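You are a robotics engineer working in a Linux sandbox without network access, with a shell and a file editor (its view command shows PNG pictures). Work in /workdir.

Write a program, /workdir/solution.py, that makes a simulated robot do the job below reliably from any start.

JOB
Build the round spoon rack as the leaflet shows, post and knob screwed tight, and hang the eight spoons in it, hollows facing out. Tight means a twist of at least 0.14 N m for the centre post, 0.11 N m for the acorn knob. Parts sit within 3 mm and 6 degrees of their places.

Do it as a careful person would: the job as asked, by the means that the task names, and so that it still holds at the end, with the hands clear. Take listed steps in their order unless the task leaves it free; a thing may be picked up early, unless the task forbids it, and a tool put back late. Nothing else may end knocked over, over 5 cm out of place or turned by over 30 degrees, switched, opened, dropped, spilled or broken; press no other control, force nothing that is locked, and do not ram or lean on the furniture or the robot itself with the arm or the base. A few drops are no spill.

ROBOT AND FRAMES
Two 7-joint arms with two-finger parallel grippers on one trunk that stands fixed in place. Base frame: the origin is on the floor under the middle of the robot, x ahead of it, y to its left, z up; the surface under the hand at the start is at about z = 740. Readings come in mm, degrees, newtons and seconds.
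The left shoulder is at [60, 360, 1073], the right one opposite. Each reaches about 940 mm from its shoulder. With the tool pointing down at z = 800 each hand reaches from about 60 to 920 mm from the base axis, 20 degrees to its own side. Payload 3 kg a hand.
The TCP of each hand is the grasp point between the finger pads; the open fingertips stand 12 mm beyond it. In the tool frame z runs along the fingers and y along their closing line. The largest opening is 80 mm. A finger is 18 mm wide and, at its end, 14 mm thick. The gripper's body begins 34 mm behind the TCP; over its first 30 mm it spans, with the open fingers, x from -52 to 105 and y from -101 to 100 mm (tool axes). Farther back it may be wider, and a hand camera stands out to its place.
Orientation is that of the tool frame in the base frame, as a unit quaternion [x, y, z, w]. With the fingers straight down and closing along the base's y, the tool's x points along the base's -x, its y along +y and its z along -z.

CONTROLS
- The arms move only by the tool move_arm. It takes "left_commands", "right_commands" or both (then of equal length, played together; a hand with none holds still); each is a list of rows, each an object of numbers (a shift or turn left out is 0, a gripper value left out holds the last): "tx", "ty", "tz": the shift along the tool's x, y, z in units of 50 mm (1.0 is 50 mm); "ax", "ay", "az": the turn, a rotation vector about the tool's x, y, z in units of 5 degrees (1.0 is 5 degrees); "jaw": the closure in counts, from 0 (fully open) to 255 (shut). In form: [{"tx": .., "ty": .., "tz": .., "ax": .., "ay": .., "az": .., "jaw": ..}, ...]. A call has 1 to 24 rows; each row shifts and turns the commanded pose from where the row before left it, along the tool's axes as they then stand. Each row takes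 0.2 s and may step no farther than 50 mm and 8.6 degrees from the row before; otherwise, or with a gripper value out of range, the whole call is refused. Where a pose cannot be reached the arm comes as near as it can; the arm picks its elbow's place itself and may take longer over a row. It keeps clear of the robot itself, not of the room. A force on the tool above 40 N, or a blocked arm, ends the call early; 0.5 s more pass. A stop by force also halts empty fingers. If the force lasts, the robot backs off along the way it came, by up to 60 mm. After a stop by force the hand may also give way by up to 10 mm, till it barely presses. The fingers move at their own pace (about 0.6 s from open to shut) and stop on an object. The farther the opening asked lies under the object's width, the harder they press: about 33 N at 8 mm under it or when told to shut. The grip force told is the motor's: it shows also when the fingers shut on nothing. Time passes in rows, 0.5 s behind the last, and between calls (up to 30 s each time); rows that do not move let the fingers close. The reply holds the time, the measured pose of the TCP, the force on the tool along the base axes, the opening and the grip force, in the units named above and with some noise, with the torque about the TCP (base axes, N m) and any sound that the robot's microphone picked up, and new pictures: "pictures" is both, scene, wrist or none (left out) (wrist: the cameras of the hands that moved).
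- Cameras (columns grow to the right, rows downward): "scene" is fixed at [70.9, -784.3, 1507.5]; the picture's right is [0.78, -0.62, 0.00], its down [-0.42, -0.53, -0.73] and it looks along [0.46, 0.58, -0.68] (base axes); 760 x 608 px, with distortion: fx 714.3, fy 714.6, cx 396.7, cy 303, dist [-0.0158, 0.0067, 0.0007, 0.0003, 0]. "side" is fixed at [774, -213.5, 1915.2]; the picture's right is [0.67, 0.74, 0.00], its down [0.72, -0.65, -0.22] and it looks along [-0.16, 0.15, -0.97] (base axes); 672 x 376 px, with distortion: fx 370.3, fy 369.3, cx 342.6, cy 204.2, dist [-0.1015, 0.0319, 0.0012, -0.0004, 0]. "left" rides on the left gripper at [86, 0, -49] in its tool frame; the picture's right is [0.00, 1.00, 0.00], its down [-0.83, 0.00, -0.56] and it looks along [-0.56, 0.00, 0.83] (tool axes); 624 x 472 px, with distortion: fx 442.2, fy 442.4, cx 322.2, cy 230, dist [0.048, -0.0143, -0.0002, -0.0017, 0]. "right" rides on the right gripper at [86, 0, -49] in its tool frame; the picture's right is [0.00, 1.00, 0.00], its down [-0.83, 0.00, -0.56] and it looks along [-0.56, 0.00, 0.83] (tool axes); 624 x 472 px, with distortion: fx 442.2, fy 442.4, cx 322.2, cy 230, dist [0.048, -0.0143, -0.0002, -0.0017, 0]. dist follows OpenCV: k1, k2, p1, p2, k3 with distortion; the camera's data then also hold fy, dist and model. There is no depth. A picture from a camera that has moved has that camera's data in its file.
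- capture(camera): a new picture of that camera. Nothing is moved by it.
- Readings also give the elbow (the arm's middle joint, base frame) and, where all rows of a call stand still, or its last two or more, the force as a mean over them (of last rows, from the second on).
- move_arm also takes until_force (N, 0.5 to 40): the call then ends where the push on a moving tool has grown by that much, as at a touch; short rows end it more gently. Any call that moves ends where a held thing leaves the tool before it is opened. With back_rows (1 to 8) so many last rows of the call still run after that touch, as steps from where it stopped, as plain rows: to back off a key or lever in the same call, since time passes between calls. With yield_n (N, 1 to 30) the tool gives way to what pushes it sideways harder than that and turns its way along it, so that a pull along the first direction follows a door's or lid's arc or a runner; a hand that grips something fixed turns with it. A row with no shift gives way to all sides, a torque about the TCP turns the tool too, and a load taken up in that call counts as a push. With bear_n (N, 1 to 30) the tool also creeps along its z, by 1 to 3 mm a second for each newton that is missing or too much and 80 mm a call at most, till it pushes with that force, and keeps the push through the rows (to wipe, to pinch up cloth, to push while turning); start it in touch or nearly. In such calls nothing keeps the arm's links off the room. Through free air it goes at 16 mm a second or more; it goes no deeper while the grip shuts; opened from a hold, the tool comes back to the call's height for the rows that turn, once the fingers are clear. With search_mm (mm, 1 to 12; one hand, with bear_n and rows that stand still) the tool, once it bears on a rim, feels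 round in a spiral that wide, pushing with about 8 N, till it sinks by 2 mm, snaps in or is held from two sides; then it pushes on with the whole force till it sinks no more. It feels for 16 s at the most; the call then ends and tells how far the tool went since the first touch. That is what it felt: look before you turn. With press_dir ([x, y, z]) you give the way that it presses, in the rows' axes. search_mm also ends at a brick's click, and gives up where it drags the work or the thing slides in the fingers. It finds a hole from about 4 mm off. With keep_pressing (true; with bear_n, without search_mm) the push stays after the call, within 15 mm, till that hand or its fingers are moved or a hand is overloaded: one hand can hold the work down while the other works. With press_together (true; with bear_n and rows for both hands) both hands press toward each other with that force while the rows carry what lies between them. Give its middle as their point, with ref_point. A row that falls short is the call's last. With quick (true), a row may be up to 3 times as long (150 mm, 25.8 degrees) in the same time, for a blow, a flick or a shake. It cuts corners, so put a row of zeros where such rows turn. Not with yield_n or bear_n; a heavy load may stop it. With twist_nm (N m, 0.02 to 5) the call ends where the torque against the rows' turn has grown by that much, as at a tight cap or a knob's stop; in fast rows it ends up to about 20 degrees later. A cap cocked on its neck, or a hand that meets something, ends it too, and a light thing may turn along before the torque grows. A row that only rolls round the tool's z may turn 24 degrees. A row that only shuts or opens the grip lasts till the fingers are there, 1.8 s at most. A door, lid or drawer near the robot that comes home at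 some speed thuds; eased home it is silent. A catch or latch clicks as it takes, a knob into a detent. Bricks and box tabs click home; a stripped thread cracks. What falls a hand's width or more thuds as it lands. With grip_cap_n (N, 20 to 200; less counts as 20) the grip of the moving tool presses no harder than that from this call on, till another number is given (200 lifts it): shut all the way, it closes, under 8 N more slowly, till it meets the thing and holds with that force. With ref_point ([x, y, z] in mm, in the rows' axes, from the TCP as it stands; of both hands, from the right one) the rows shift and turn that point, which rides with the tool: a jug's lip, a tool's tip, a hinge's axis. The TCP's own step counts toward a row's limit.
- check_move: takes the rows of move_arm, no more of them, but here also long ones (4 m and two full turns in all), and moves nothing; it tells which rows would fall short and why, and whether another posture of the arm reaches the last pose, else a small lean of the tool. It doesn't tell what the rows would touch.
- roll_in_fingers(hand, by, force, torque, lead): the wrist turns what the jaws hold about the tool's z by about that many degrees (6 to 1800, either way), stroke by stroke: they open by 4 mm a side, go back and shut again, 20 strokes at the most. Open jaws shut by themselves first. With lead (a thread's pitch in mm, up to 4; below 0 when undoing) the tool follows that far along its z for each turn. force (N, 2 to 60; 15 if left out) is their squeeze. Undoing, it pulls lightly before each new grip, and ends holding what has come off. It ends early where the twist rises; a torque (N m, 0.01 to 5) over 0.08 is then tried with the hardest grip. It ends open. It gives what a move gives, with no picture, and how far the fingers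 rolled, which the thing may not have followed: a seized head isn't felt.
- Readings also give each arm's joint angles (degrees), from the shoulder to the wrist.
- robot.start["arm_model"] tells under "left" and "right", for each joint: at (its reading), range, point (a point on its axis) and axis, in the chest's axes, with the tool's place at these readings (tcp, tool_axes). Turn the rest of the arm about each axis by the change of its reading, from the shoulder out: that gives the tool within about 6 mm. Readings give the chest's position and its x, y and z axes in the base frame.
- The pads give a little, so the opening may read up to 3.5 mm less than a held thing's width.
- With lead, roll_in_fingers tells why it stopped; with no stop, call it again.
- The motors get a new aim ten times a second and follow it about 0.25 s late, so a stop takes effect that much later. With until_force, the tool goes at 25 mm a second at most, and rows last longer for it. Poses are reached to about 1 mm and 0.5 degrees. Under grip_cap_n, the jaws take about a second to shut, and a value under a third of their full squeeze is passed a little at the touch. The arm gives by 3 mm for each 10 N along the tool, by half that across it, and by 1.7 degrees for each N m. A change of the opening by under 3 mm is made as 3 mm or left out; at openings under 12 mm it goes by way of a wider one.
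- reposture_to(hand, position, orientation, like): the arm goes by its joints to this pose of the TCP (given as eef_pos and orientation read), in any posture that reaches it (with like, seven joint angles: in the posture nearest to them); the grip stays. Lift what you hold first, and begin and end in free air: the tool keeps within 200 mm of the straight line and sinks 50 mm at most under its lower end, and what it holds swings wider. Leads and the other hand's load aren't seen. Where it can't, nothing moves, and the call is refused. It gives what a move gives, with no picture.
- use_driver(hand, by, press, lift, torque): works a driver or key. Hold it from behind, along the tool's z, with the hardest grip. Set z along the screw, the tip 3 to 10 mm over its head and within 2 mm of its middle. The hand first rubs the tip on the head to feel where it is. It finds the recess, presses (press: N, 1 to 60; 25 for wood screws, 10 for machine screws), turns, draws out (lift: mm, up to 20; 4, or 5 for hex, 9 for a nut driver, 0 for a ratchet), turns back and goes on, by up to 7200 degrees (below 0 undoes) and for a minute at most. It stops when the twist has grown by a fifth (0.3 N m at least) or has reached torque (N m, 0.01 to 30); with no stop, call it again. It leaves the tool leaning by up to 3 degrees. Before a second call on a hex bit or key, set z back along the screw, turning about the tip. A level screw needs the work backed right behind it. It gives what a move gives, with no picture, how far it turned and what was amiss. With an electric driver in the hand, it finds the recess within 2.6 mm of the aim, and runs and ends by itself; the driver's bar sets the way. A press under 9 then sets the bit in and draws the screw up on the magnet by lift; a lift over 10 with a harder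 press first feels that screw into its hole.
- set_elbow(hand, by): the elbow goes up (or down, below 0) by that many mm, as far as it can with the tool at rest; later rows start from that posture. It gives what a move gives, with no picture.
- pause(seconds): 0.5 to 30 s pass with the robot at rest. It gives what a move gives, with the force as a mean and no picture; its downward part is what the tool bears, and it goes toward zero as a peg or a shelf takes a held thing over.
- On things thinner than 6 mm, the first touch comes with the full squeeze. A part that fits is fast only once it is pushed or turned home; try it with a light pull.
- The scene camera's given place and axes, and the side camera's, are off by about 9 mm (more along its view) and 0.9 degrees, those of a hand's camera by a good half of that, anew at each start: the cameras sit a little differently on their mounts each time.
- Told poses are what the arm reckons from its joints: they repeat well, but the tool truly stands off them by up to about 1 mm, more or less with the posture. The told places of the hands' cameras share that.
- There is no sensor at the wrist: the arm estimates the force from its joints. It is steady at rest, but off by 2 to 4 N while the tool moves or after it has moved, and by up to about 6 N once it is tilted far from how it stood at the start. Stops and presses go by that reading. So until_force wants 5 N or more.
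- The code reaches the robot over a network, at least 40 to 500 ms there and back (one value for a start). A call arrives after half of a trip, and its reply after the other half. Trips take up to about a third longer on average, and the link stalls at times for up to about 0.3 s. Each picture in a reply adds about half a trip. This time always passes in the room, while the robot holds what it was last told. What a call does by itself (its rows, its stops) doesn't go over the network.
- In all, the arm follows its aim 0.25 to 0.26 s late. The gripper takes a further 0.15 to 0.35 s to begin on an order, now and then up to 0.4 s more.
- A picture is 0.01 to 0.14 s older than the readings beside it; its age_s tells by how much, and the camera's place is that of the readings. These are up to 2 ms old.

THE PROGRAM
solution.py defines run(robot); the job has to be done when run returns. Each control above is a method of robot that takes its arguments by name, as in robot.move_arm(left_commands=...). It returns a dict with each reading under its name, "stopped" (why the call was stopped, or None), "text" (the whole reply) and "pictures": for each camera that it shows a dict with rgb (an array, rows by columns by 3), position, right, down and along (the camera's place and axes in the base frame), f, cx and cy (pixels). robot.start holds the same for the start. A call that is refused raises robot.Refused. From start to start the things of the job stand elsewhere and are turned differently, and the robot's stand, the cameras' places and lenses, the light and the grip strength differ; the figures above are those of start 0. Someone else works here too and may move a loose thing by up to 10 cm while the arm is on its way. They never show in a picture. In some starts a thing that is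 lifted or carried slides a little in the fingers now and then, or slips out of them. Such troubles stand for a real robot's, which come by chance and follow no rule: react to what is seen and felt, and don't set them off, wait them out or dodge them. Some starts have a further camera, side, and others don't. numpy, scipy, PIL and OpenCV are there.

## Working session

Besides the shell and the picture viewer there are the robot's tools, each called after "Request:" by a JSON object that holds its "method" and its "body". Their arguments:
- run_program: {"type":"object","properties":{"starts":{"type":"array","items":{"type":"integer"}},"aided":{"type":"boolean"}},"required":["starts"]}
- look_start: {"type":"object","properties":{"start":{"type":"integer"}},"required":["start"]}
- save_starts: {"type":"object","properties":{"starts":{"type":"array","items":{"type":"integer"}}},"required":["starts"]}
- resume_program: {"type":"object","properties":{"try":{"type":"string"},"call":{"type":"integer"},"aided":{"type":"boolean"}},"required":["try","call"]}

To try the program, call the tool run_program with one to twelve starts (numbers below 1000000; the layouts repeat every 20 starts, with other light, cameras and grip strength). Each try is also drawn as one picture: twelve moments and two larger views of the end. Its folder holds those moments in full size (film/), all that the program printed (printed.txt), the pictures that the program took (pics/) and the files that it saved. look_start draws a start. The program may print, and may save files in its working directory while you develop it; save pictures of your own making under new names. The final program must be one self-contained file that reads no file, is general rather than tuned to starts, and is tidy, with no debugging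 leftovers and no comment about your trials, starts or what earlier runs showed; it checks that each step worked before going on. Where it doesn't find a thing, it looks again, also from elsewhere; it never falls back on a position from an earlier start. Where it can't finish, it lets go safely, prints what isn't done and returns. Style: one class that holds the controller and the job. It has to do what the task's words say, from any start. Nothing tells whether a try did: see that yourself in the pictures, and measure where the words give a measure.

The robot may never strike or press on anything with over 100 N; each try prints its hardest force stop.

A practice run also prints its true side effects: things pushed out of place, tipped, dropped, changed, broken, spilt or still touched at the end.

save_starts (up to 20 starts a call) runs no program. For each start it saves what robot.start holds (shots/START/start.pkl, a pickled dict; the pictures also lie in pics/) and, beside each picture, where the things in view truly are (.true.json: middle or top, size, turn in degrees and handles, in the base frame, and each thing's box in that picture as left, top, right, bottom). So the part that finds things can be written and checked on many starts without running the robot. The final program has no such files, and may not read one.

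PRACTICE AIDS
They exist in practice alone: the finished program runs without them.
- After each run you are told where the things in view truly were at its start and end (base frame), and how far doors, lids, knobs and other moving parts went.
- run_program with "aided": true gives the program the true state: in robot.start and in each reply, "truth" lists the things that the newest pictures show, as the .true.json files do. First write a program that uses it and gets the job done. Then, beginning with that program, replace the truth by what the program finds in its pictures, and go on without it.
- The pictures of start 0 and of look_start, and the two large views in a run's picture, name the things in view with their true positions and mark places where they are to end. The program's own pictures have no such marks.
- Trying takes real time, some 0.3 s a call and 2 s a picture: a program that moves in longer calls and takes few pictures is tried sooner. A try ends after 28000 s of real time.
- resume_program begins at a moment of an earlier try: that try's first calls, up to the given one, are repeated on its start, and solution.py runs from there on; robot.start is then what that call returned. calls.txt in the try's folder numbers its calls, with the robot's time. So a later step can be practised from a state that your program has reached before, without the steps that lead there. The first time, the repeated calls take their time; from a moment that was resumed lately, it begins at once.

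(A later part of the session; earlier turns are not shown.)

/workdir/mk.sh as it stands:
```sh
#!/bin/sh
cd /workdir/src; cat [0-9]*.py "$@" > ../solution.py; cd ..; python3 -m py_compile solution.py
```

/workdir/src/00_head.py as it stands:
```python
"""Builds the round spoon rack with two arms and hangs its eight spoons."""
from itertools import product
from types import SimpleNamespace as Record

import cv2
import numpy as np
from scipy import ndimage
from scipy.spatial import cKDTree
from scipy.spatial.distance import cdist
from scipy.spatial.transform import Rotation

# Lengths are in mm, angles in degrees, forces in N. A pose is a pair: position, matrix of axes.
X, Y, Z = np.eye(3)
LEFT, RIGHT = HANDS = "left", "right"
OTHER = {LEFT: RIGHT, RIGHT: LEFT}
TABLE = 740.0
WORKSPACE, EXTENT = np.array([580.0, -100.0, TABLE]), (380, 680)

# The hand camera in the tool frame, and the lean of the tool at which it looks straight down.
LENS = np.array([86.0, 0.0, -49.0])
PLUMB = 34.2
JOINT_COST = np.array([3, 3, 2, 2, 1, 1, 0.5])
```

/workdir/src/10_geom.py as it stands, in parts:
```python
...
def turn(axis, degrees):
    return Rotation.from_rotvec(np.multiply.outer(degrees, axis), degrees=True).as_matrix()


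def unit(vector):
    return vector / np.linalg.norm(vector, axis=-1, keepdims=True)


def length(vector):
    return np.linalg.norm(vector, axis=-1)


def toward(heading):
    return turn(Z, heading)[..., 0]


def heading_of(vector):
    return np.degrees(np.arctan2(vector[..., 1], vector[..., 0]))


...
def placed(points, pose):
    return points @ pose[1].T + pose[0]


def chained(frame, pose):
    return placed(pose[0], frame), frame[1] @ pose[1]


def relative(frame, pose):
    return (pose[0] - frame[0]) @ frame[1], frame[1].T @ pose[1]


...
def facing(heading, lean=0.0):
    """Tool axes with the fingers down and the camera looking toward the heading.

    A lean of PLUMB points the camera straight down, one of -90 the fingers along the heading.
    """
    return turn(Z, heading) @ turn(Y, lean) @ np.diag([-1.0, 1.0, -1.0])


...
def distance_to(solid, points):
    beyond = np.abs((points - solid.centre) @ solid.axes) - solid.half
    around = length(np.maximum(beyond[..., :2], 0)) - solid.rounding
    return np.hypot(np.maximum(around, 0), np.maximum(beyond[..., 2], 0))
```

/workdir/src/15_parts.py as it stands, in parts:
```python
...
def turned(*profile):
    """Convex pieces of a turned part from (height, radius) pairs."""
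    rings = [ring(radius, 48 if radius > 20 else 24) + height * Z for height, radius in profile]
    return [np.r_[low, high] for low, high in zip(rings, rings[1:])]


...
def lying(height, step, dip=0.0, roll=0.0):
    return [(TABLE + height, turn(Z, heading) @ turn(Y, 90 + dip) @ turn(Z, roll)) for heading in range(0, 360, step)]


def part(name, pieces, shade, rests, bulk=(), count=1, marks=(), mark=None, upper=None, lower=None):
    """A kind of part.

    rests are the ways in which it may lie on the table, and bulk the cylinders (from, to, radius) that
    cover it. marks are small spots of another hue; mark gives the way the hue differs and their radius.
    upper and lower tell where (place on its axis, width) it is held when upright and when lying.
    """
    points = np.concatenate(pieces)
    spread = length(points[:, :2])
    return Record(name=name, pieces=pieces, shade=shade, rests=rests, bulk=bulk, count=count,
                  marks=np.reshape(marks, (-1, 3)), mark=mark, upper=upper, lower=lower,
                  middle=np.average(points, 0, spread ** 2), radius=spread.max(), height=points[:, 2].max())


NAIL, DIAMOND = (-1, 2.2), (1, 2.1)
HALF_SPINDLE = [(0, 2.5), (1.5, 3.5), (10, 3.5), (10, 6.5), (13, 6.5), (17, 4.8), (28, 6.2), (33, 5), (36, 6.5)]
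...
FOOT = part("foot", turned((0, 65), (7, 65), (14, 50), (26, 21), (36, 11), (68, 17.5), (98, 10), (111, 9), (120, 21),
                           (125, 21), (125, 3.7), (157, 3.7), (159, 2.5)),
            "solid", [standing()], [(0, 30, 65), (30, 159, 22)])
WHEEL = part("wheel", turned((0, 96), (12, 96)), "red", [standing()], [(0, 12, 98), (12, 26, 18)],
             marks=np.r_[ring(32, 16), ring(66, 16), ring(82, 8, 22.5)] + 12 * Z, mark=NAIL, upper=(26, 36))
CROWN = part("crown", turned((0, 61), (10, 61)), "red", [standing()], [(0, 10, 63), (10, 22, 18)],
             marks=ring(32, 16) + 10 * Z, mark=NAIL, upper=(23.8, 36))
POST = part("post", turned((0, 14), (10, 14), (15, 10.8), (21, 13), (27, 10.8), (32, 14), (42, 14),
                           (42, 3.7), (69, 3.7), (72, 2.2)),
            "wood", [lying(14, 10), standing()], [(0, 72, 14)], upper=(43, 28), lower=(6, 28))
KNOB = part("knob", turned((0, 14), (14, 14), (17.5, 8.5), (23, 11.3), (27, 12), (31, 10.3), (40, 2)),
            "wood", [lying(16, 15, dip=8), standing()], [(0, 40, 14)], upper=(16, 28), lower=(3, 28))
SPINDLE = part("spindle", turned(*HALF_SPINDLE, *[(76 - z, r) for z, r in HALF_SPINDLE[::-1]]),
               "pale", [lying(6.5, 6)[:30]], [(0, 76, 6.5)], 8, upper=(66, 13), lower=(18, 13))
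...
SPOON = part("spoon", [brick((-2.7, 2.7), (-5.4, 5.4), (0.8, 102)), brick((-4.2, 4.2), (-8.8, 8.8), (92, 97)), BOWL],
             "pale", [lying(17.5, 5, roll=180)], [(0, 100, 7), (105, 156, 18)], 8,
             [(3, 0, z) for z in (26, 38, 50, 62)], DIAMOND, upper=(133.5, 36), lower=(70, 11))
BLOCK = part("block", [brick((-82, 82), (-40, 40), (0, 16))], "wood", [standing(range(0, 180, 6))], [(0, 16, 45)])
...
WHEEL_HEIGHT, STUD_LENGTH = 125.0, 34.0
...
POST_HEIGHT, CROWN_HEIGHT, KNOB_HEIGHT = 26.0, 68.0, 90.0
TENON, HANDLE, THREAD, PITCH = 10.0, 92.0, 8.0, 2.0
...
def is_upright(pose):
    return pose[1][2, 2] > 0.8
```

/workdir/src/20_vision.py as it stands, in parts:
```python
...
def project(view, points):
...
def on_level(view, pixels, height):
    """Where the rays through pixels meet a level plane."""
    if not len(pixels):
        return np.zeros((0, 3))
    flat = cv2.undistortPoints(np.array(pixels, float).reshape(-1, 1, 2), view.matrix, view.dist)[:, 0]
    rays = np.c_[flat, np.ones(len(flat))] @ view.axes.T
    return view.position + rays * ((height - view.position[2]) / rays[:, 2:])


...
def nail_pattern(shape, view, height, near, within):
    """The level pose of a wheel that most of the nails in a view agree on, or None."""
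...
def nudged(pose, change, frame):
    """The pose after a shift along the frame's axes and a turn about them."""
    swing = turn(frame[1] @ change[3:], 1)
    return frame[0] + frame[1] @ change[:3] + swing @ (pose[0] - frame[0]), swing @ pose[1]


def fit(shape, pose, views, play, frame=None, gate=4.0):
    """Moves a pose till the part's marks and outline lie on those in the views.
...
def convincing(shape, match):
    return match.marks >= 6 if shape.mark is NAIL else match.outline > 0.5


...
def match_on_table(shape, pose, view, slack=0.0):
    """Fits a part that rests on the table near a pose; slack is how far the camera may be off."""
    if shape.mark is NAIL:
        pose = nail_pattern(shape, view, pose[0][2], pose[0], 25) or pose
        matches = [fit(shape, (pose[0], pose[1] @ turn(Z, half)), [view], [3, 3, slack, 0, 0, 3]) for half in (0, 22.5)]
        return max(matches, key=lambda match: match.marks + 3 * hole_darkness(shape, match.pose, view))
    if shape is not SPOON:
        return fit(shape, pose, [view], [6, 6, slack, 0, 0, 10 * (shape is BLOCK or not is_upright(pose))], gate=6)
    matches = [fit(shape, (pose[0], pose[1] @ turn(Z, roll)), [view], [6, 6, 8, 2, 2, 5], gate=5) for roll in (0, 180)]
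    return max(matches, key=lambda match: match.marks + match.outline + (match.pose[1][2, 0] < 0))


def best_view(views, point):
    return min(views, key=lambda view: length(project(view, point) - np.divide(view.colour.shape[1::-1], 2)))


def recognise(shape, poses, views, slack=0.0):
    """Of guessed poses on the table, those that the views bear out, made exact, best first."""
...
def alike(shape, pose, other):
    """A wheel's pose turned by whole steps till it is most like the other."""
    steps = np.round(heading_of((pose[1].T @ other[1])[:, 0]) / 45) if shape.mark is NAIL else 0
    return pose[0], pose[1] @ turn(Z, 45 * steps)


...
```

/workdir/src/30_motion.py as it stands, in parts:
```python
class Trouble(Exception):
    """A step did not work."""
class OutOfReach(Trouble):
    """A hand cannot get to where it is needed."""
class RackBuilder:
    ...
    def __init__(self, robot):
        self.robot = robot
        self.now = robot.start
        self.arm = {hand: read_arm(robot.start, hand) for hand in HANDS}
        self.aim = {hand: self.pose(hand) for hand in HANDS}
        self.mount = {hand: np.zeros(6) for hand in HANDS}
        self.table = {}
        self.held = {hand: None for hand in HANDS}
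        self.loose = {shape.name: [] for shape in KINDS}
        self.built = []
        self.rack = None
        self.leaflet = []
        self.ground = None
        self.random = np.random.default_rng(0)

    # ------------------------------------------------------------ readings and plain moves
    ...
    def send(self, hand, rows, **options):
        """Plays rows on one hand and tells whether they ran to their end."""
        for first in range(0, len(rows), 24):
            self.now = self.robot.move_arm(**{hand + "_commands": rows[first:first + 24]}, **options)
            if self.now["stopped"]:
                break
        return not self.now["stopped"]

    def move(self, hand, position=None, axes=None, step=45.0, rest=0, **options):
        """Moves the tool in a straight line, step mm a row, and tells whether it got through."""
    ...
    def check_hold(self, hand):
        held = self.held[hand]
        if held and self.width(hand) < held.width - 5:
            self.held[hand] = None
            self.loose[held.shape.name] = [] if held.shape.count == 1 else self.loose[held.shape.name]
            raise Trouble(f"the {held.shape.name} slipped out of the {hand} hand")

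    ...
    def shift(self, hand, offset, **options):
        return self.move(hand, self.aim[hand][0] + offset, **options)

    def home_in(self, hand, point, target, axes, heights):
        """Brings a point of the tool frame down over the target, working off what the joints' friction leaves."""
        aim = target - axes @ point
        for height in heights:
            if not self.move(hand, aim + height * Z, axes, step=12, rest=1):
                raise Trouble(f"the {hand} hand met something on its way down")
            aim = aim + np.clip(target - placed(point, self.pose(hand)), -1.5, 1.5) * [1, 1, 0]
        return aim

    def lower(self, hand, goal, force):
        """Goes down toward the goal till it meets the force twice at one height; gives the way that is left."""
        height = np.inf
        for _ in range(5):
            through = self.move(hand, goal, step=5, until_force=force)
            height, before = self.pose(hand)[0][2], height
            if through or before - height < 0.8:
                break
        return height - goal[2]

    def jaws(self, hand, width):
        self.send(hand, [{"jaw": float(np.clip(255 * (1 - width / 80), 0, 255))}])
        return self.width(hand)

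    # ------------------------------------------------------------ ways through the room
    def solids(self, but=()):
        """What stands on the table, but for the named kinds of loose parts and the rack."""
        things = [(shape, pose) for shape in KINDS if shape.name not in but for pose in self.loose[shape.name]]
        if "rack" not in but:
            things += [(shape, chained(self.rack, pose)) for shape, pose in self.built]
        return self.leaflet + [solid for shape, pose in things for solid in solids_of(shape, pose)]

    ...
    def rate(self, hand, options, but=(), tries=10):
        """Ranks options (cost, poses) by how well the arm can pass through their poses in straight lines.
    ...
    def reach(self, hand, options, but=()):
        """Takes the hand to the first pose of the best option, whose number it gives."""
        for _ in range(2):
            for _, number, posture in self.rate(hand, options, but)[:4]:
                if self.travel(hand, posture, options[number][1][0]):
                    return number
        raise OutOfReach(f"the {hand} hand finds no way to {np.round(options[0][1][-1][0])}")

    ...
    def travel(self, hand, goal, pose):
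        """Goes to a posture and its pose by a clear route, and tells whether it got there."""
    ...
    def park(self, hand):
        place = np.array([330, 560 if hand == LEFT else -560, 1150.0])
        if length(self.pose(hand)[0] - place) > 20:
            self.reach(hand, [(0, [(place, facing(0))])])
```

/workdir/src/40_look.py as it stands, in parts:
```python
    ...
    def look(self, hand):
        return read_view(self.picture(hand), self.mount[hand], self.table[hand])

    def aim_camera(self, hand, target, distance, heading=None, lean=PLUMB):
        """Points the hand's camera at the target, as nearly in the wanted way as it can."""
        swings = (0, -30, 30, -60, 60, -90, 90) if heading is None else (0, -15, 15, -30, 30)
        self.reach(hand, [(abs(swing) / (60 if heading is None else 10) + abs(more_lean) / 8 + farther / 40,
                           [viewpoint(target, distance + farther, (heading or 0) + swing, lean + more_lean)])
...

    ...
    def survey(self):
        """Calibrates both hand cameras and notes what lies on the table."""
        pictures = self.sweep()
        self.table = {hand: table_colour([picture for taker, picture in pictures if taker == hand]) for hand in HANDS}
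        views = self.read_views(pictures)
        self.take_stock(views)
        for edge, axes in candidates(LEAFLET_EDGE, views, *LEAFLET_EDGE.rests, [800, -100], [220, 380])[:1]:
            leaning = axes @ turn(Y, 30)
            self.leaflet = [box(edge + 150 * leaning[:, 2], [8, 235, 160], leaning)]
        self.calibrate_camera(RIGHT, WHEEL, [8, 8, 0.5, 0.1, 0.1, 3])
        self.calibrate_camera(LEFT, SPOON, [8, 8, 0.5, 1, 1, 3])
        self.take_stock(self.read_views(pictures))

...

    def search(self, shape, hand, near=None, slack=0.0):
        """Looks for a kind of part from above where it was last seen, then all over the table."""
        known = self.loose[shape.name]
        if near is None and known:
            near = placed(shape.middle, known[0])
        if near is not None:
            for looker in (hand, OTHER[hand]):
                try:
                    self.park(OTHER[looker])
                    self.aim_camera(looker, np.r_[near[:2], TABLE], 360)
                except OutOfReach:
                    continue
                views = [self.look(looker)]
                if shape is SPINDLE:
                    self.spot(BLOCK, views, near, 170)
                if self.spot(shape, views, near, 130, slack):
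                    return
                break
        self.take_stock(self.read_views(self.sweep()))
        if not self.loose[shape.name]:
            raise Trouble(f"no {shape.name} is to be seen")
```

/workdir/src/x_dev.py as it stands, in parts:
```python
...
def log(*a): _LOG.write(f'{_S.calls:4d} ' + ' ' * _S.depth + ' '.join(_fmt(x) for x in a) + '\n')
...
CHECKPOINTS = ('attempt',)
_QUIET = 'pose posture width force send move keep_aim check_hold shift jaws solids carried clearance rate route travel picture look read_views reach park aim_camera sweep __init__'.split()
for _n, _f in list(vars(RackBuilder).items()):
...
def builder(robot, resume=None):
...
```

Request:
{"method": "run_program", "body": {"starts": [100,102,107]}}

```text
start 100: the program ran to its end; ended at 81 s after 46 calls; force stops 0; side effects: none; picture: runs/023_start100/film.png
truly, at the start (base frame, mm): spoon rack foot middle [692.0, -95.0, 819.0], turned 74.0 degrees; large spoon wheel middle [703.0, -312.0, 753.0], turned -96.0 degrees; small crown wheel middle [563.0, -565.0, 751.0], turned 16.0 degrees; boxwood spindle middle [498.0, -211.0, 784.0], turned -99.0 degrees; boxwood spindle middle [491.0, -252.0, 784.0], turned -99.0 degrees; boxwood spindle middle [484.0, -294.0, 784.0], turned -99.0 degrees; boxwood spindle middle [478.0, -335.0, 784.0], turned -99.0 degrees; boxwood spindle middle [541.0, -218.0, 784.0], turned -99.0 degrees; boxwood spindle middle [535.0, -259.0, 784.0], turned -99.0 degrees; boxwood spindle middle [528.0, -301.0, 784.0], turned -99.0 degrees; boxwood spindle middle [521.0, -342.0, 784.0], turned -99.0 degrees; boxwood spoon middle [529.0, 280.0, 756.0], turned -81.0 degrees; boxwood spoon middle [538.0, 222.0, 756.0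], turned -81.0 degrees; boxwood spoon middle [547.0, 165.0, 756.0], turned -81.0 degrees; boxwood spoon middle [555.0, 108.0, 756.0], turned -81.0 degrees; boxwood spoon middle [853.0, 296.0, 756.0], turned -127.0 degrees
truly, at the end (base frame, mm): spoon rack foot middle [692.0, -95.0, 819.0], turned 74.0 degrees; large spoon wheel middle [703.0, -312.0, 753.0], turned -96.0 degrees; small crown wheel middle [563.0, -565.0, 751.0], turned 16.0 degrees; boxwood spindle middle [498.0, -211.0, 784.0], turned -99.0 degrees; boxwood spindle middle [491.0, -252.0, 784.0], turned -99.0 degrees; boxwood spindle middle [484.0, -294.0, 784.0], turned -99.0 degrees; boxwood spindle middle [478.0, -335.0, 784.0], turned -99.0 degrees; boxwood spindle middle [541.0, -218.0, 784.0], turned -99.0 degrees; boxwood spindle middle [535.0, -259.0, 784.0], turned -99.0 degrees; boxwood spindle middle [528.0, -301.0, 784.0], turned -99.0 degrees; boxwood spindle middle [521.0, -342.0, 784.0], turned -99.0 degrees; boxwood spoon middle [529.0, 280.0, 756.0], turned -81.0 degrees; boxwood spoon middle [538.0, 222.0, 756.0], turned -81.0 degrees; boxwood spoon middle [547.0, 165.0, 756.0], turned -81.0 degrees; boxwood spoon middle [555.0, 108.0, 756.0], turned -81.0 degrees; boxwood spoon middle [853.0, 296.0, 756.0], turned -127.0 degrees
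{'wheel': 1, 'crown': 1, 'foot': 1, 'block': 1, 'spoon': 8, 'post': 1, 'knob': 1, 'spindle': 8} {'left': array([ 2.3, -0.9, -1.7, -0.1, -0.1, -1.5]), 'right': array([ 7.9, -2.2,  9.6, -0.1,  0.3,  0.1])}
foot (([691.9, -95.3, 740.0],<x0.0 z[0.0, 0.0, 57.3]>))
wheel (([703.4, -312.6, 740.0],<x39.6 z[0.0, 0.0, 57.3]>))
crown (([563.6, -566.0, 740.0],<x16.2 z[0.0, 0.0, 57.3]>))

start 102: the program ran to its end; ended at 74 s after 48 calls; force stops 0; side effects: none; picture: runs/023_start102/film.png
truly, at the start (base frame, mm): spoon rack foot middle [483.0, -96.0, 819.0], turned 69.0 degrees; large spoon wheel middle [519.0, -311.0, 753.0], turned -90.0 degrees; small crown wheel middle [459.0, -504.0, 751.0], turned -105.0 degrees; boxwood spindle middle [320.0, -229.0, 784.0], turned -81.0 degrees; boxwood spindle middle [327.0, -271.0, 784.0], turned -81.0 degrees; boxwood spindle middle [333.0, -312.0, 784.0], turned -81.0 degrees; boxwood spindle middle [340.0, -354.0, 784.0], turned -81.0 degrees; boxwood spindle middle [364.0, -222.0, 784.0], turned -81.0 degrees; boxwood spindle middle [370.0, -264.0, 784.0], turned -81.0 degrees; boxwood spindle middle [377.0, -305.0, 784.0], turned -81.0 degrees; boxwood spindle middle [383.0, -347.0, 784.0], turned -81.0 degrees; boxwood spoon middle [367.0, 342.0, 756.0], turned -102.0 degrees; boxwood spoon middle [355.0, 285.0, 756.0], turned -102.0 degrees; boxwood spoon middle [343.0, 228.0, 756.0], turned -102.0 degrees; boxwood spoon middle [331.0, 171.0, 756.0], turned -102.0 degrees; boxwood spoon middle [584.0, 327.0, 756.0], turned -88.0 degrees
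truly, at the end (base frame, mm): spoon rack foot middle [483.0, -96.0, 819.0], turned 69.0 degrees; large spoon wheel middle [519.0, -311.0, 753.0], turned -90.0 degrees; small crown wheel middle [459.0, -504.0, 751.0], turned -105.0 degrees; boxwood spindle middle [320.0, -229.0, 784.0], turned -81.0 degrees; boxwood spindle middle [327.0, -271.0, 784.0], turned -81.0 degrees; boxwood spindle middle [333.0, -312.0, 784.0], turned -81.0 degrees; boxwood spindle middle [340.0, -354.0, 784.0], turned -81.0 degrees; boxwood spindle middle [364.0, -222.0, 784.0], turned -81.0 degrees; boxwood spindle middle [370.0, -264.0, 784.0], turned -81.0 degrees; boxwood spindle middle [377.0, -305.0, 784.0], turned -81.0 degrees; boxwood spindle middle [383.0, -347.0, 784.0], turned -81.0 degrees; boxwood spoon middle [367.0, 342.0, 756.0], turned -102.0 degrees; boxwood spoon middle [355.0, 285.0, 756.0], turned -102.0 degrees; boxwood spoon middle [343.0, 228.0, 756.0], turned -102.0 degrees; boxwood spoon middle [331.0, 171.0, 756.0], turned -102.0 degrees; boxwood spoon middle [584.0, 327.0, 756.0], turned -88.0 degrees
{'wheel': 1, 'crown': 1, 'foot': 1, 'block': 1, 'spoon': 8, 'post': 1, 'knob': 1, 'spindle': 8} {'left': array([ 5.2,  1.4, -6.4,  0. , -0.4, -0.9]), 'right': array([ 0.7, -2.4,  5.3,  0.7,  0.3,  0.4])}
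foot (([483.5, -95.2, 740.0],<x0.0 z[0.0, 0.0, 57.3]>))
wheel (([518.3, -309.6, 740.0],<x-0.3 z[0.0, 0.0, 57.3]>))
crown (([458.8, -503.3, 740.0],<x29.7 z[0.0, 0.0, 57.3]>))

start 107: the program ran to its end; ended at 74 s after 48 calls; force stops 0; side effects: none; picture: runs/023_start107/film.png
truly, at the start (base frame, mm): spoon rack foot middle [554.0, 41.0, 819.0], turned 16.0 degrees; large spoon wheel middle [658.0, -277.0, 753.0], turned 6.0 degrees; small crown wheel middle [449.0, -402.0, 751.0], turned 92.0 degrees; boxwood spindle middle [428.0, -133.0, 784.0], turned -87.0 degrees; boxwood spindle middle [430.0, -175.0, 784.0], turned -87.0 degrees; boxwood spindle middle [432.0, -217.0, 784.0], turned -87.0 degrees; boxwood spindle middle [435.0, -259.0, 784.0], turned -87.0 degrees; boxwood spindle middle [472.0, -131.0, 784.0], turned -87.0 degrees; boxwood spindle middle [474.0, -173.0, 784.0], turned -87.0 degrees; boxwood spindle middle [476.0, -214.0, 784.0], turned -87.0 degrees; boxwood spindle middle [479.0, -256.0, 784.0], turned -87.0 degrees; boxwood spoon middle [390.0, 379.0, 756.0], turned -87.0 degrees; boxwood spoon middle [393.0, 321.0, 756.0], turned -87.0 degrees; boxwood spoon middle [396.0, 263.0, 756.0], turned -87.0 degrees; boxwood spoon middle [399.0, 205.0, 756.0], turned -87.0 degrees; boxwood spoon middle [567.0, 368.0, 756.0], turned -87.0 degrees
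truly, at the end (base frame, mm): spoon rack foot middle [554.0, 41.0, 819.0], turned 16.0 degrees; large spoon wheel middle [658.0, -277.0, 753.0], turned 6.0 degrees; small crown wheel middle [449.0, -402.0, 751.0], turned 92.0 degrees; boxwood spindle middle [428.0, -133.0, 784.0], turned -87.0 degrees; boxwood spindle middle [430.0, -175.0, 784.0], turned -87.0 degrees; boxwood spindle middle [432.0, -217.0, 784.0], turned -87.0 degrees; boxwood spindle middle [435.0, -259.0, 784.0], turned -87.0 degrees; boxwood spindle middle [472.0, -131.0, 784.0], turned -87.0 degrees; boxwood spindle middle [474.0, -173.0, 784.0], turned -87.0 degrees; boxwood spindle middle [476.0, -214.0, 784.0], turned -87.0 degrees; boxwood spindle middle [479.0, -256.0, 784.0], turned -87.0 degrees; boxwood spoon middle [390.0, 379.0, 756.0], turned -87.0 degrees; boxwood spoon middle [393.0, 321.0, 756.0], turned -87.0 degrees; boxwood spoon middle [396.0, 263.0, 756.0], turned -87.0 degrees; boxwood spoon middle [399.0, 205.0, 756.0], turned -87.0 degrees; boxwood spoon middle [567.0, 368.0, 756.0], turned -87.0 degrees
{'wheel': 1, 'crown': 1, 'foot': 1, 'block': 1, 'spoon': 8, 'post': 1, 'knob': 1, 'spindle': 8} {'left': array([ 2.9,  1.3, -3.1,  0.4, -0.1,  1.1]), 'right': array([-1.1, -0.5, -1.8, -0. ,  0.5,  0.8])}
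foot (([553.7, 41.9, 740.0],<x0.0 z[0.0, 0.0, 57.3]>))
wheel (([657.9, -275.3, 740.0],<x5.3 z[0.0, 0.0, 57.3]>))
crown (([449.8, -401.7, 740.0],<x1.1 z[0.0, 0.0, 57.3]>))
```

```bash
cd /workdir && for s in 100 102 107; do grep -E "< calibrate =|< calibrate " runs/023_start$s/log.txt | cut -c1-200; done; awk '/calibrate_camera left/,/< calibrate/' runs/023_start100/log.txt | cut -c1-170 | tail -32
```

```text
  31   < calibrate wheel = {mount=[7.86, -2.16, 9.62, -0.1, 0.34, 0.11] met=187 share=1.00}
  46   < calibrate spoon = {mount=[2.26, -0.88, -1.72, -0.13, -0.08, -1.47] met=68 share=1.00}
  32   < calibrate wheel = {mount=[0.75, -2.43, 5.26, 0.69, 0.3, 0.43] met=190 share=1.00}
  48   < calibrate spoon = {mount=[5.21, 1.4, -6.4, 0.04, -0.37, -0.88] met=51 share=0.90}
  32   < calibrate wheel = {mount=[-1.1, -0.45, -1.83, -0.05, 0.49, 0.85] met=186 share=0.99}
  48   < calibrate spoon = {mount=[2.9, 1.27, -3.14, 0.37, -0.11, 1.15] met=68 share=1.00}
  36     < match_on_table spoon = {pose=([723.6, 251.7, 761.2],<x-112.8 z[45.6, -34.7, 1.2]>) marks=4 outline=0.90}
  36     < match_on_table spoon = {pose=([758.5, 297.4, 761.6],<x-44.4 z[45.6, -34.7, 1.3]>) marks=4 outline=0.90}
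  36     < match_on_table spoon = {pose=([687.9, 204.6, 756.8],<x64.6 z[45.7, -34.5, 0.5]>) marks=4 outline=0.96}
  36     < match_on_table spoon = {pose=([997.4, 187.5, 766.6],<x89.3 z[-45.6, 34.7, 0.1]>) marks=0 outline=0.33}
  36     < match_on_table spoon = {pose=([691.8, 273.8, 753.7],<x-122.6 z[45.8, -34.4, 0.1]>) marks=1 outline=0.33}
  36    < spot = (([687.9, 204.6, 756.8],<x64.6 z[45.7, -34.5, 0.5]>),([723.6, 251.7, 761.2],<x-112.8 z[45.6, -34.7, 1.2]>),([758.5, 297.4, 761.6],<x-44.4 z[45.6, -34.7, 
  37   . repo l [553.6, 187.3, 952.1] F[0.3, -0.4, 1.2] Tz-0.02 w80.0 q[10, 24, 6, 103, 7, 87, 15] t68.8   
  38   < match_on_table spoon = {pose=([452.1, 266.4, 754.7],<x-79.3 z[56.6, 8.7, -0.1]>) marks=4 outline=0.94}
  38   < match_on_table spoon = {pose=([461.1, 208.2, 758.6],<x96.1 z[56.6, 8.9, 0.1]>) marks=4 outline=0.96}
  38   < match_on_table spoon = {pose=([469.9, 151.2, 757.9],<x-76.6 z[56.7, 8.6, 0.1]>) marks=4 outline=0.96}
  38   < match_on_table spoon = {pose=([478.8, 92.7, 752.9],<x95.5 z[56.6, 8.7, -0.0]>) marks=4 outline=0.92}
  39   . repo l [516.7, 198.6, 888.9] F[0.4, 0.1, 2.6] Tz0.11 w80.0 q[12, 10, 3, 136, 28, 44, 53] t71.8   
  40   < match_on_table spoon = {pose=([454.0, 270.2, 752.1],<x121.6 z[56.7, 8.4, 1.3]>) marks=2 outline=0.84}
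  40   < match_on_table spoon = {pose=([463.4, 211.6, 752.9],<x-137.0 z[56.7, 8.3, 1.2]>) marks=4 outline=0.91}
  40   < match_on_table spoon = {pose=([472.1, 152.7, 763.4],<x114.5 z[56.6, 8.8, -1.0]>) marks=4 outline=0.91}
  40   < match_on_table spoon = {pose=([481.1, 95.3, 754.9],<x129.2 z[56.6, 8.9, 0.3]>) marks=4 outline=0.94}
  41   . repo l [472.6, 187.5, 893.4] F[0.2, -1.1, 0.1] Tz0.15 w80.0 q[16, 2, 6, 148, 0, 31, 23] t74.5   
  42   < match_on_table spoon = {pose=([455.3, 268.1, 752.6],<x142.0 z[56.6, 8.5, 1.1]>) marks=4 outline=0.96}
  42   < match_on_table spoon = {pose=([462.3, 208.5, 763.2],<x116.0 z[56.6, 9.0, -0.6]>) marks=4 outline=0.87}
  42   < match_on_table spoon = {pose=([473.1, 150.9, 753.2],<x-129.9 z[56.6, 9.1, 1.1]>) marks=4 outline=0.95}
  42   < match_on_table spoon = {pose=([484.5, 90.8, 749.4],<x-112.2 z[56.4, 10.0, 2.1]>) marks=4 outline=0.87}
  43   . repo l [514.3, 175.7, 888.8] F[-0.2, -0.1, 0.2] Tz0.12 w80.0 q[17, 14, 9, 128, -20, 54, -30] t77.8   
  44   < match_on_table spoon = {pose=([450.8, 265.9, 758.7],<x89.2 z[56.6, 8.8, 1.1]>) marks=4 outline=0.90}
  44   < match_on_table spoon = {pose=([459.5, 209.2, 759.1],<x-70.9 z[56.6, 8.9, 1.1]>) marks=4 outline=0.93}
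  44   < match_on_table spoon = {pose=([468.5, 150.9, 754.0],<x-176.8 z[56.6, 9.0, 1.1]>) marks=4 outline=0.98}
  44   < match_on_table spoon = {pose=([479.0, 92.9, 761.6],<x77.3 z[56.6, 9.0, 0.9]>) marks=0 outline=0.00}
  45   . repo l [544.2, 187.9, 845.5] F[-0.2, -0.6, 1.0] Tz0.09 w80.0 q[14, 28, 4, 113, 7, 66, 13] t80.7   
  46   < match_on_table spoon = {pose=([448.9, 268.9, 777.4],<x-168.7 z[57.0, 4.9, -3.9]>) marks=0 outline=0.21}
  46   < match_on_table spoon = {pose=([461.9, 207.7, 761.6],<x106.8 z[56.6, 8.9, -1.2]>) marks=4 outline=0.92}
  46   < match_on_table spoon = {pose=([470.4, 150.8, 755.5],<x139.3 z[56.6, 8.9, 1.2]>) marks=4 outline=0.96}
  46   < match_on_table spoon = {pose=([479.9, 91.5, 751.8],<x-86.5 z[56.6, 9.0, 0.6]>) marks=4 outline=0.91}
  46   < calibrate spoon = {mount=[2.26, -0.88, -1.72, -0.13, -0.08, -1.47] met=68 share=1.00}
```

```bash
cd /workdir && python3 - <<'EOF'
s=open('src/20_vision.py').read()
s=s.replace('''    matches = [fit(shape, (pose[0], pose[1] @ turn(Z, roll)), [view], [6, 6, 8, 2, 2, 5], gate=5) for roll in (0, 180)]
    return max(matches, key=lambda match: match.marks + match.outline + (match.pose[1][2, 0] < 0))
''','''    matches = [fit(shape, (pose[0], pose[1] @ turn(Z, roll)), [view], [6, 6, 8, 2, 2, 5], gate=5) for roll in (0, 180)]
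    match = max(matches, key=lambda match: match.marks + match.outline + 0.3 * (match.pose[1][2, 0] < 0))
    place, axes = placed(70 * Z, match.pose), match.pose[1]
    if slack or abs(place[2] - TRAY) > 6 or axes[2, 0] < 0.99 or abs(axes[2, 2]) > 0.06:
        return match
    axes = turn(Z, heading_of(axes[:, 2])) @ SPOON.rests[0][0][1]
    place = on_level(view, project(view, place), TRAY)[0]
    return fit(shape, (place - 70 * axes[:, 2], axes), [view], [3, 3, 0, 0, 0, 2], gate=2)
''').replace("    if not len(pixels):\n        return np.zeros((0, 3))\n    flat","    if not len(pixels):\n        return np.zeros((0, 3))\n    flat")
open('src/20_vision.py','w').write(s)
s=open('src/15_parts.py').read()
s=s.replace("[lying(17.5, 5, roll=180)]","[lying(TRAY - TABLE, 5, roll=180)]").replace("NAIL, DIAMOND =","TRAY = TABLE + 17.5\nNAIL, DIAMOND =")
s=s.replace("upper=None, lower=None):","upper=None, lower=None, step=1):").replace("upper=upper, lower=lower,","upper=upper, lower=lower, step=step,")
s=s.replace("mark=NAIL, upper=(23.8, 36))","mark=NAIL, upper=(23.8, 36), step=45)").replace("lower=(70, 11))","lower=(70, 11), step=360)")
s=s.replace('''when upright and when lying.
''','''when upright and when lying.
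    It fits its place again after each turn by step.
''')
open('src/15_parts.py','w').write(s)
s=open('src/40_look.py').read()
s=s.replace("[8, 8, 0.5, 1, 1, 3]","[8, 8, 6, 1, 1, 3]")
s+='''
    def see_load(self, hand, view):
        """Measures how the held part sits in the fingers."""
        held, tool = self.held[hand], self.pose(hand)
        pivot, best = chained(tool, (held.pivot, np.eye(3))), None
        for slide, pitch in product((0, 5, -5, 11), (0, 4, -4, 9, -9)):
            guess = nudged(chained(tool, held.taken), np.r_[-slide * tool[1][2], 0, pitch, 0], pivot)
            match = fit(held.shape, guess, [view], LOAD_PLAY, pivot)
            match.worth = match.outline + match.marks / 10 - (abs(slide) + abs(pitch)) / 200
            best = match if best is None or match.worth > best.worth else best
            if best.worth > 0.75 + 0.3 * (held.shape is SPOON):
                break
        if convincing(held.shape, best):
            held.pose = relative(tool, best.pose)
        return best

    def see_rack(self, view, anew=False):
        """Measures where the mounted wheel is; anew, it may have been turned or shifted by any amount."""
        guess = self.rack
        if anew:
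            guess = nail_pattern(WHEEL, view, guess[0][2], guess[0], 150) or guess
        halves = (0, 22.5) if anew else (0,)
        match = max((fit(WHEEL, (guess[0], guess[1] @ turn(Z, half)), [view], [3, 3, 0.3, 0, 0, 2]) for half in halves),
                    key=lambda match: match.marks)
        if match.marks < 5:
            return False
        self.rack = alike(WHEEL, (np.r_[match.pose[0][:2], TABLE + WHEEL_HEIGHT], match.pose[1]), self.rack)
        return True

    def find_rack(self, hand=RIGHT):
        """Looks at the rack from above and gives the view."""
        self.park(OTHER[hand])
        for distance, heading in ((250, None), (380, 40), (380, -40)):
            self.aim_camera(hand, self.rack[0], distance, heading)
            view = self.look(hand)
            if self.see_rack(view, anew=True):
                return view
        raise Trouble("the wheel is not to be seen on its foot")
'''
open('src/40_look.py','w').write(s)
s=open('src/00_head.py').read()
s+='''LOAD_PLAY = [2, 0.7, 1.5, 1, 3, 2]
'''
open('src/00_head.py','w').write(s)

s=open('src/30_motion.py').read()
i=s.index('    def home_in('); j=s.index('    def jaws(')
s=s[:i]+'''    def home_in(self, hand, point, target, axes, heights):
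        """Brings a point of the tool frame down over the target, working off what the joints' friction leaves.

        Gives the position to command for the point to be at the target.
        """
        aim = target - axes @ point
        for height in heights:
            if not self.move(hand, aim + height * Z, axes, step=5, rest=1, until_force=14):
                raise Trouble(f"the {hand} hand met something on its way down")
            aim = aim + np.clip(target - placed(point, self.pose(hand)), -1.5, 1.5) * [1, 1, 0]
        return aim

    def lower(self, hand, goal, force):
        """Pushes down to the goal till it meets the force twice at one height; gives the way that is left."""
        height = np.inf
        for _ in range(5):
            through = self.move(hand, goal - 0.7 * force * Z, step=5, until_force=force)
            height, before = self.pose(hand)[0][2], height
            if through or before - height < 0.8 or height < goal[2] + 1:
                break
        return height - goal[2]

'''+s[j:]
s=s.replace('''            self.held[hand] = None
            self.loose[held.shape.name] = [] if held.shape.count == 1 else self.loose[held.shape.name]
''','''            self.held[hand], self.stale = None, True
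''').replace("        self.ground = None\n","        self.ground = None\n        self.stale = False\n")
open('src/30_motion.py','w').write(s)
EOF
cat > src/50_hands.py <<'EOF'

    # ------------------------------------------------------------ taking, passing and setting down

    def close_on(self, hand, shape, pose, along, width):
        """Shuts the jaws on a part, which they centre between them, and checks that they hold it."""
        found = self.jaws(hand, 0)
        if not width - 7 < found < width + 1.5:
            self.jaws(hand, max(found, width) + 14)
            raise Trouble(f"the {hand} hand missed the {shape.name}")
        inside = relative(self.pose(hand), pose)
        pivot = placed(along * Z, inside)
        inside = inside[0] - pivot[1] * Y, inside[1]
        self.held[hand] = Record(shape=shape, pose=inside, taken=inside, pivot=pivot * [1, 0, 1], width=found, rest=pose)

    def let_go(self, hand, lift, spare=14):
        self.held[hand], width = None, self.held[hand].width
        self.jaws(hand, width + spare)
        self.shift(hand, lift * Z, step=15)

    def grips(self, shape, pose):
        """The ways (cost, tool axes) to take a part from the table."""
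        if is_upright(pose):
            return [(abs(heading) / 90, facing(heading)) for heading in range(-150, 181, 30)]
        heading = heading_of(pose[1][:, 2])
        return [(abs(lean) / 6 + abs(roll) / 5, turn(toward(heading), roll) @ facing(heading, lean))
                for lean in (0, 12, -12, 24) for roll in (0, 12, -12)]

    def grasp(self, hand, shape, pose, grips):
        """Takes a loose part from the table and lifts it."""
        along, width = shape.upper if is_upright(pose) else shape.lower
        hover = shape.height - along + 55 if is_upright(pose) else 85

        def grip_point(pose):
            point = placed(along * Z, pose)
            return point if is_upright(pose) else np.r_[point[:2], max(point[2] + 2.5, TABLE + 13.5)]

        self.jaws(hand, width + (11 if width < 20 else 18))
        options = [(cost, [(grip_point(pose) + hover * Z, axes), (grip_point(pose), axes)]) for cost, axes in grips]
        axes = grips[self.reach(hand, options)][1]
        match = match_on_table(shape, pose, self.look(hand))
        if not convincing(shape, match):
            self.shift(hand, 60 * Z)
            self.search(shape, hand, placed(shape.middle, pose))
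            raise Trouble(f"the {shape.name} is not where it was")
        if not is_upright(pose):
            axes = turn(Z, heading_of(match.pose[1][:, 2]) - heading_of(pose[1][:, 2])) @ axes
        self.loose[shape.name] = [match.pose if other is pose else other for other in self.loose[shape.name]]
        self.move(hand, grip_point(match.pose) + (hover - 30) * Z, axes, step=20)
        self.home_in(hand, np.zeros(3), grip_point(match.pose), axes, (14, 6, 0))
        if shape in (POST, KNOB) and is_upright(pose):
            self.jaws(hand, 0)
            self.jaws(hand, width + 18)
            self.move(hand, axes=turn(Z, 90 if self.posture(hand)[6] > -45 else -90) @ axes)
            self.shift(hand, grip_point(match.pose) - self.pose(hand)[0])
        self.close_on(hand, shape, match.pose, along, width)
        self.loose[shape.name] = [other for other in self.loose[shape.name] if other is not match.pose]
        self.shift(hand, 30 * Z, step=10)
        self.shift(hand, (75 if shape is SPINDLE else 35) * Z, step=25)

    def tool_for(self, hand, target, heading):
        """The tool pose, as near the heading as the part allows, that holds it upright at the target."""
        held = self.held[hand]
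        wanted = heading_of((target[1].T @ facing(heading) @ held.pose[1])[:, 0])
        axes = target[1] @ turn(Z, held.shape.step * np.round(wanted / held.shape.step)) @ held.pose[1].T
        return target[0] - axes @ held.pose[0], axes

    def free_spots(self, radius, near):
        """Some well spread places on the bare table with that much room, nearest first."""
        places, room = self.ground
        places = places[::3, ::3][room[::3, ::3] > radius]
        for solid in self.solids():
            places = places[distance_to(solid, places + (solid.centre[2] - TABLE) * Z) > radius]
        axis = (self.rack or self.loose["foot"][0])[0]
        places = places[length((places - axis)[:, :2]) > 170 + radius]
        spots = []
        while len(places) and len(spots) < 12:
            spots.append(places[length((places - near)[:, :2]).argmin()])
            places = places[length(places - spots[-1]) > 45]
        return spots

    def put_down(self, hand, near, rests):
        """Lays the held part on a free spot in one of the ways (cost, height, axes) and notes it there."""
        held = self.held[hand]
        shape = held.shape
        options, poses = [], []
        for spot in self.free_spots(max(shape.radius + 15, 30 + shape.height / 3), near):
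            for cost, height, axes in rests:
                poses.append((np.r_[(spot - axes @ (shape.height / 2 * Z))[:2], height], axes))
                tool = axes @ held.pose[1].T
                down = poses[-1][0] - tool @ held.pose[0]
                options.append((cost + length((spot - near)[:2]) / 150, [(down + 70 * Z, tool), (down, tool)]))
        if not options:
            raise Trouble("the table has no free spot")
        number = self.reach(hand, options)
        down = options[number][1][1][0]
        self.move(hand, down + 22 * Z, step=20)
        if self.lower(hand, down, 6) > 8:
            raise Trouble(f"the {shape.name} met something on the table")
        self.loose[shape.name].insert(0, poses[number])
        self.let_go(hand, shape.height + 10 if is_upright(poses[number]) else 60, spare=20)

    def stand(self, hand, near):
        """Sets the held part upright on the table."""
        level = np.zeros(3), np.eye(3)
        self.put_down(hand, near, [(abs(heading) / 90, TABLE, self.tool_for(hand, level, heading)[1] @ self.held[hand].pose[1])
                                   for heading in range(-135, 181, 45)])

    def bring_near(self, shape, pose):
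        """Moves a lying part to where the left hand can take it the right way round."""
        heading = heading_of(pose[1][:, 2])
        grips = self.grips(shape, pose)
        grips += [(cost, turn(Z, 180) @ axes) for cost, axes in grips]
        for hand in (RIGHT, LEFT):
            try:
                self.park(OTHER[hand])
                self.grasp(hand, shape, pose, grips)
            except OutOfReach:
                continue
            place, axes = self.held[hand].rest
            self.see_load(hand, self.look(hand))
            return self.put_down(hand, np.array([480, 60, TABLE]), [
                (abs(wanted + 30) / 60, place[2], turn(Z, wanted - heading) @ axes) for wanted in range(-120, 61, 30)])
        raise OutOfReach(f"no hand can get at the {shape.name}")

    def present(self):
        """Holds the left hand's part upright where the right one can take it; gives the right hand's ways to it."""
        held = self.held[LEFT]
        places, room = self.ground
        options, takes = [], []
        for x, y, z in product((400, 480, 560, 640), (0, 100, 200, 300), (915, 960)):
            if room.flat[length(places[..., :2] - [x, y]).argmin()] == 0 and x < self.table_edge() + 70:
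                continue
            for heading in (-130, -105, -80):
                axes = facing(heading, -90)
                part_axes = turn(Z, heading_of((axes @ held.pose[1])[:, 0]))
                axes = part_axes @ held.pose[1].T
                place = np.array([x, y, z])
                options.append(((z - 915) / 30, [(place, axes), (place - 90 * axes[:, 2], axes)]))
                takes.append((heading, chained((place, axes), held.pose)))
        best = self.rate(LEFT, options, but=(RIGHT,), tries=5)[:24]
        if best:
            both = self.rate(RIGHT, [(cost, self.takes(held.shape, *takes[number])[0][1]) for cost, number, _ in best],
                             but=(LEFT,))
            for _, rank, _ in both[:4]:
                _, number, posture = best[rank]
                if self.travel(LEFT, posture, options[number][1][0]):
                    return takes[number][0]
        raise OutOfReach(f"the hands find no place to pass the {held.shape.name}")

    def table_edge(self):
        places, room = self.ground
        return places[..., 0][room > 30].min() - 30

    def takes(self, shape, heading, pose):
        """The right hand's ways (cost, poses) to take a part from above that the left one points toward the heading."""
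        along = max(shape.upper[0], shape.lower[0] + 27)
        point, up = placed(along * Z, pose), pose[1][:, 2]
        backs = [(0, pose[1][:, 0])] if shape is SPOON else [
            (abs(swing) / 20, unit(np.cross(np.cross(up, toward(heading + swing)), up))) for swing in (0, 25, -25, 50, -50)]
        return [(cost, [(point + (shape.height - along + 50) * up, axes), (point, axes)])
                for cost, back in backs for axes in [np.array([back, np.cross(back, up), -up]).T]]

    def hand_over(self):
        """Passes a part that the left hand took lying to the right hand, upright."""
        shape = self.held[LEFT].shape
        self.park(RIGHT)
        self.jaws(RIGHT, shape.upper[1] + 20)
        heading = self.present()
        self.see_load(LEFT, self.look(LEFT))
        held = self.held[LEFT]
        pose = chained(self.pose(LEFT), held.pose)
        options = self.takes(shape, heading, pose)
        point, axes = options[self.reach(RIGHT, options)][1][1]
        self.move(RIGHT, point - (shape.height - shape.upper[0] + 20) * axes[:, 2], step=20)
        self.home_in(RIGHT, np.zeros(3), point, axes, (10, 0))
        self.close_on(RIGHT, shape, pose, (point - pose[0]) @ pose[1][:, 2], shape.upper[1])
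        self.held[LEFT] = None
        self.jaws(LEFT, held.width + 22)
        self.shift(LEFT, -90 * self.aim[LEFT][1][:, 2], step=25)
        self.park(LEFT)

    def next_part(self, shape):
        """The pose of the loose part of a kind that is to be taken next."""
        if self.stale or not self.loose[shape.name]:
            self.stale = False
            self.search(shape, RIGHT, anywhere=True)
        return min(self.loose[shape.name], key=lambda pose: pose[0][0] + pose[0][1] / 10)

    def fetch(self, shape):
        """Gets a part upright into the right hand, however it rests."""
        if not self.held[RIGHT] and not self.held[LEFT]:
            pose = self.next_part(shape)
            hand = RIGHT if is_upright(pose) else LEFT
            self.park(OTHER[hand])
            try:
                self.grasp(hand, shape, pose, self.grips(shape, pose))
            except OutOfReach:
                if hand == RIGHT:
                    raise
                self.bring_near(shape, pose)
                raise Trouble(f"the {shape.name} had to be moved first")
        if self.held[LEFT]:
            self.hand_over()

    def upend(self, shape):
        """Sees to it that the post or the knob stands on the table."""
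        if self.held[RIGHT] or self.held[LEFT] or not is_upright(self.next_part(shape)):
            self.fetch(shape)
            self.stand(RIGHT, np.array([self.table_edge() + 110, -20, TABLE]))
EOF
cat > src/60_job.py <<'EOF'

    # ------------------------------------------------------------ the steps of the leaflet

    def come_over(self, hand, target, headings, gates):
        """Carries the held part over its place by way of one of the gates (offsets); gives the tool's heading."""
        tools = [(cost, heading, self.tool_for(hand, target, heading)) for cost, heading in headings]
        options = [(cost + more, [(place + gate, axes), (place + gate[2] / 2 * Z, axes), (place, axes)])
                   for cost, _, (place, axes) in tools for more, gate in gates]
        return tools[self.reach(hand, options) // len(gates)][1]

    def insert(self, hand, target, heading, depth, force, offset=(0, 0)):
        """Sets the held part into its place, which it enters depth mm higher; gives the way that is left."""
        point, (_, axes) = self.held[hand].pose[0], self.tool_for(hand, target, heading)
        aim = self.home_in(hand, point, target[0] + axes[:, :2] @ offset + depth * Z, axes, (12, 7, 3)) - depth * Z
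        gap = self.lower(hand, aim, 8)
        if force > 8 and gap < depth - 2.5:
            gap = self.lower(hand, aim, force)
        return gap

    def mount_wheel(self):
        self.park(LEFT)
        if self.held[RIGHT]:
            self.stand(RIGHT, self.held[RIGHT].rest[0])
        self.search(FOOT, RIGHT)
        seat = self.loose["foot"][0][0] + WHEEL_HEIGHT * Z
        headings = range(-60, 61, 20)
        heading = headings[self.reach(RIGHT, [
            (abs(heading) / 30, [(seat + height * Z, facing(heading)) for height in (90, 26)]) for heading in headings])]
        posture = self.posture(RIGHT)
        match = match_on_table(FOOT, self.loose["foot"][0], self.look(RIGHT))
        if not convincing(FOOT, match):
            raise Trouble("the foot is not where it was")
        self.loose["foot"] = [match.pose]
        target = match.pose[0] + WHEEL_HEIGHT * Z, np.eye(3)
        self.fetch(WHEEL)
        self.come_over(RIGHT, target, [(0, heading)], [(0, (STUD_LENGTH + 35) * Z)])
        self.see_load(RIGHT, self.look(RIGHT))
        gap = self.insert(RIGHT, target, heading, STUD_LENGTH, 8)
        if gap > STUD_LENGTH - 6:
            self.send(RIGHT, [{}] * 3, bear_n=8, search_mm=7)
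            self.aim[RIGHT] = self.pose(RIGHT)
            gap = self.lower(RIGHT, np.r_[self.aim[RIGHT][0][:2], self.tool_for(RIGHT, target, heading)[0][2]], 8)
        if abs(gap) > 3:
            self.shift(RIGHT, (STUD_LENGTH + 35 - gap) * Z, step=10)
            raise Trouble("the wheel did not go onto the stud")
        self.rack = target[0], turn(Z, heading_of(chained(self.pose(RIGHT), self.held[RIGHT].pose)[1][:, 0]))
        self.built = [(FOOT, (-WHEEL_HEIGHT * Z, np.eye(3))), (WHEEL, (np.zeros(3), np.eye(3)))]
        self.loose["foot"] = []
        self.let_go(RIGHT, 70, spare=20)

    def twist(self, degrees, push, **options):
        """Turns the right hand clockwise while it pushes; gives how far it turned."""
        before = self.pose(RIGHT)[1]
        count = int(np.ceil(degrees / 10))
        self.send(RIGHT, [{"az": degrees / count / 5}] * count, bear_n=push, **options)
        self.aim[RIGHT] = self.pose(RIGHT)
        return (heading_of((before.T @ self.pose(RIGHT)[1])[:, 0]) + 20) % 360 - 20

    def screw_on(self, shape, height):
        """Screws the post or the knob down to its height above the wheel's underside."""
        if not self.held[RIGHT]:
            self.upend(shape)
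            self.fetch(shape)
        self.see_load(RIGHT, self.look(RIGHT))
        target = chained(self.rack, (height * Z, np.eye(3)))
        headings = range(-180, 180, 15)
        options = []
        for heading in headings:
            place, axes = self.tool_for(RIGHT, target, heading)
            options.append((0, [(place + 45 * Z, axes)] + [(place, turn(Z, -swing) @ axes) for swing in range(0, 241, 60)]))
        heading = headings[self.reach(RIGHT, options)]
        view = self.look(RIGHT)
        if not self.see_rack(view):
            self.find_rack()
            raise Trouble("the rack is not where it was")
        self.see_load(RIGHT, view)
        target = chained(self.rack, (height * Z, np.eye(3)))
        point, (_, axes) = self.held[RIGHT].pose[0], self.tool_for(RIGHT, target, heading)
        aim = self.home_in(RIGHT, point, target[0] + THREAD * Z, axes, (12, 7, 3))
        self.send(RIGHT, [{}] * 4, bear_n=6)
        top = self.pose(RIGHT)[0][2]
        width = self.held[RIGHT].width
        total = self.twist(220, 6)
        log("top", top, aim[2], top - self.pose(RIGHT)[0][2])
        self.held[RIGHT] = None
        for _ in range(9):
            self.jaws(RIGHT, width + 12)
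            self.move(RIGHT, np.r_[aim[:2], self.pose(RIGHT)[0][2]], axes)
            self.jaws(RIGHT, 0)
            gone = self.twist(220, 10, twist_nm=0.17)
            total += gone
            log("stroke", gone, total, top - self.pose(RIGHT)[0][2])
            if gone < 200 and total > 1200:
                break
        for _ in range(3):
            log("again", self.twist(20, 10, twist_nm=0.17), top - self.pose(RIGHT)[0][2])
        self.jaws(RIGHT, width + 14)
        self.shift(RIGHT, 70 * Z, step=15)
        self.built.append((shape, (height * Z, np.eye(3))))
        self.find_rack()

    def attempt(self, step, *arguments):
        return step(*arguments)
EOF
python3 - <<'EOF'
s=open('/workdir/src/40_look.py').read()
s=s.replace("def search(self, shape, hand, near=None, slack=0.0):","def search(self, shape, hand, near=None, slack=0.0, anywhere=False):").replace("        if near is not None:\n            for looker","        if near is not None and not anywhere:\n            for looker")
open('/workdir/src/40_look.py','w').write(s)
EOF
sed -i "s/^_QUIET = '/_QUIET = 'grips tool_for takes table_edge free_spots /" src/x_dev.py
cat > src/x3.py <<'EOF'
def run(robot):
    b=builder(robot)
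    b.attempt(b.survey); b.attempt(b.upend,POST); b.attempt(b.upend,KNOB); b.attempt(b.mount_wheel); b.attempt(b.screw_on,POST,POST_HEIGHT)
EOF
./mk.sh x_dev.py x3.py
```

```text
(no output)
```

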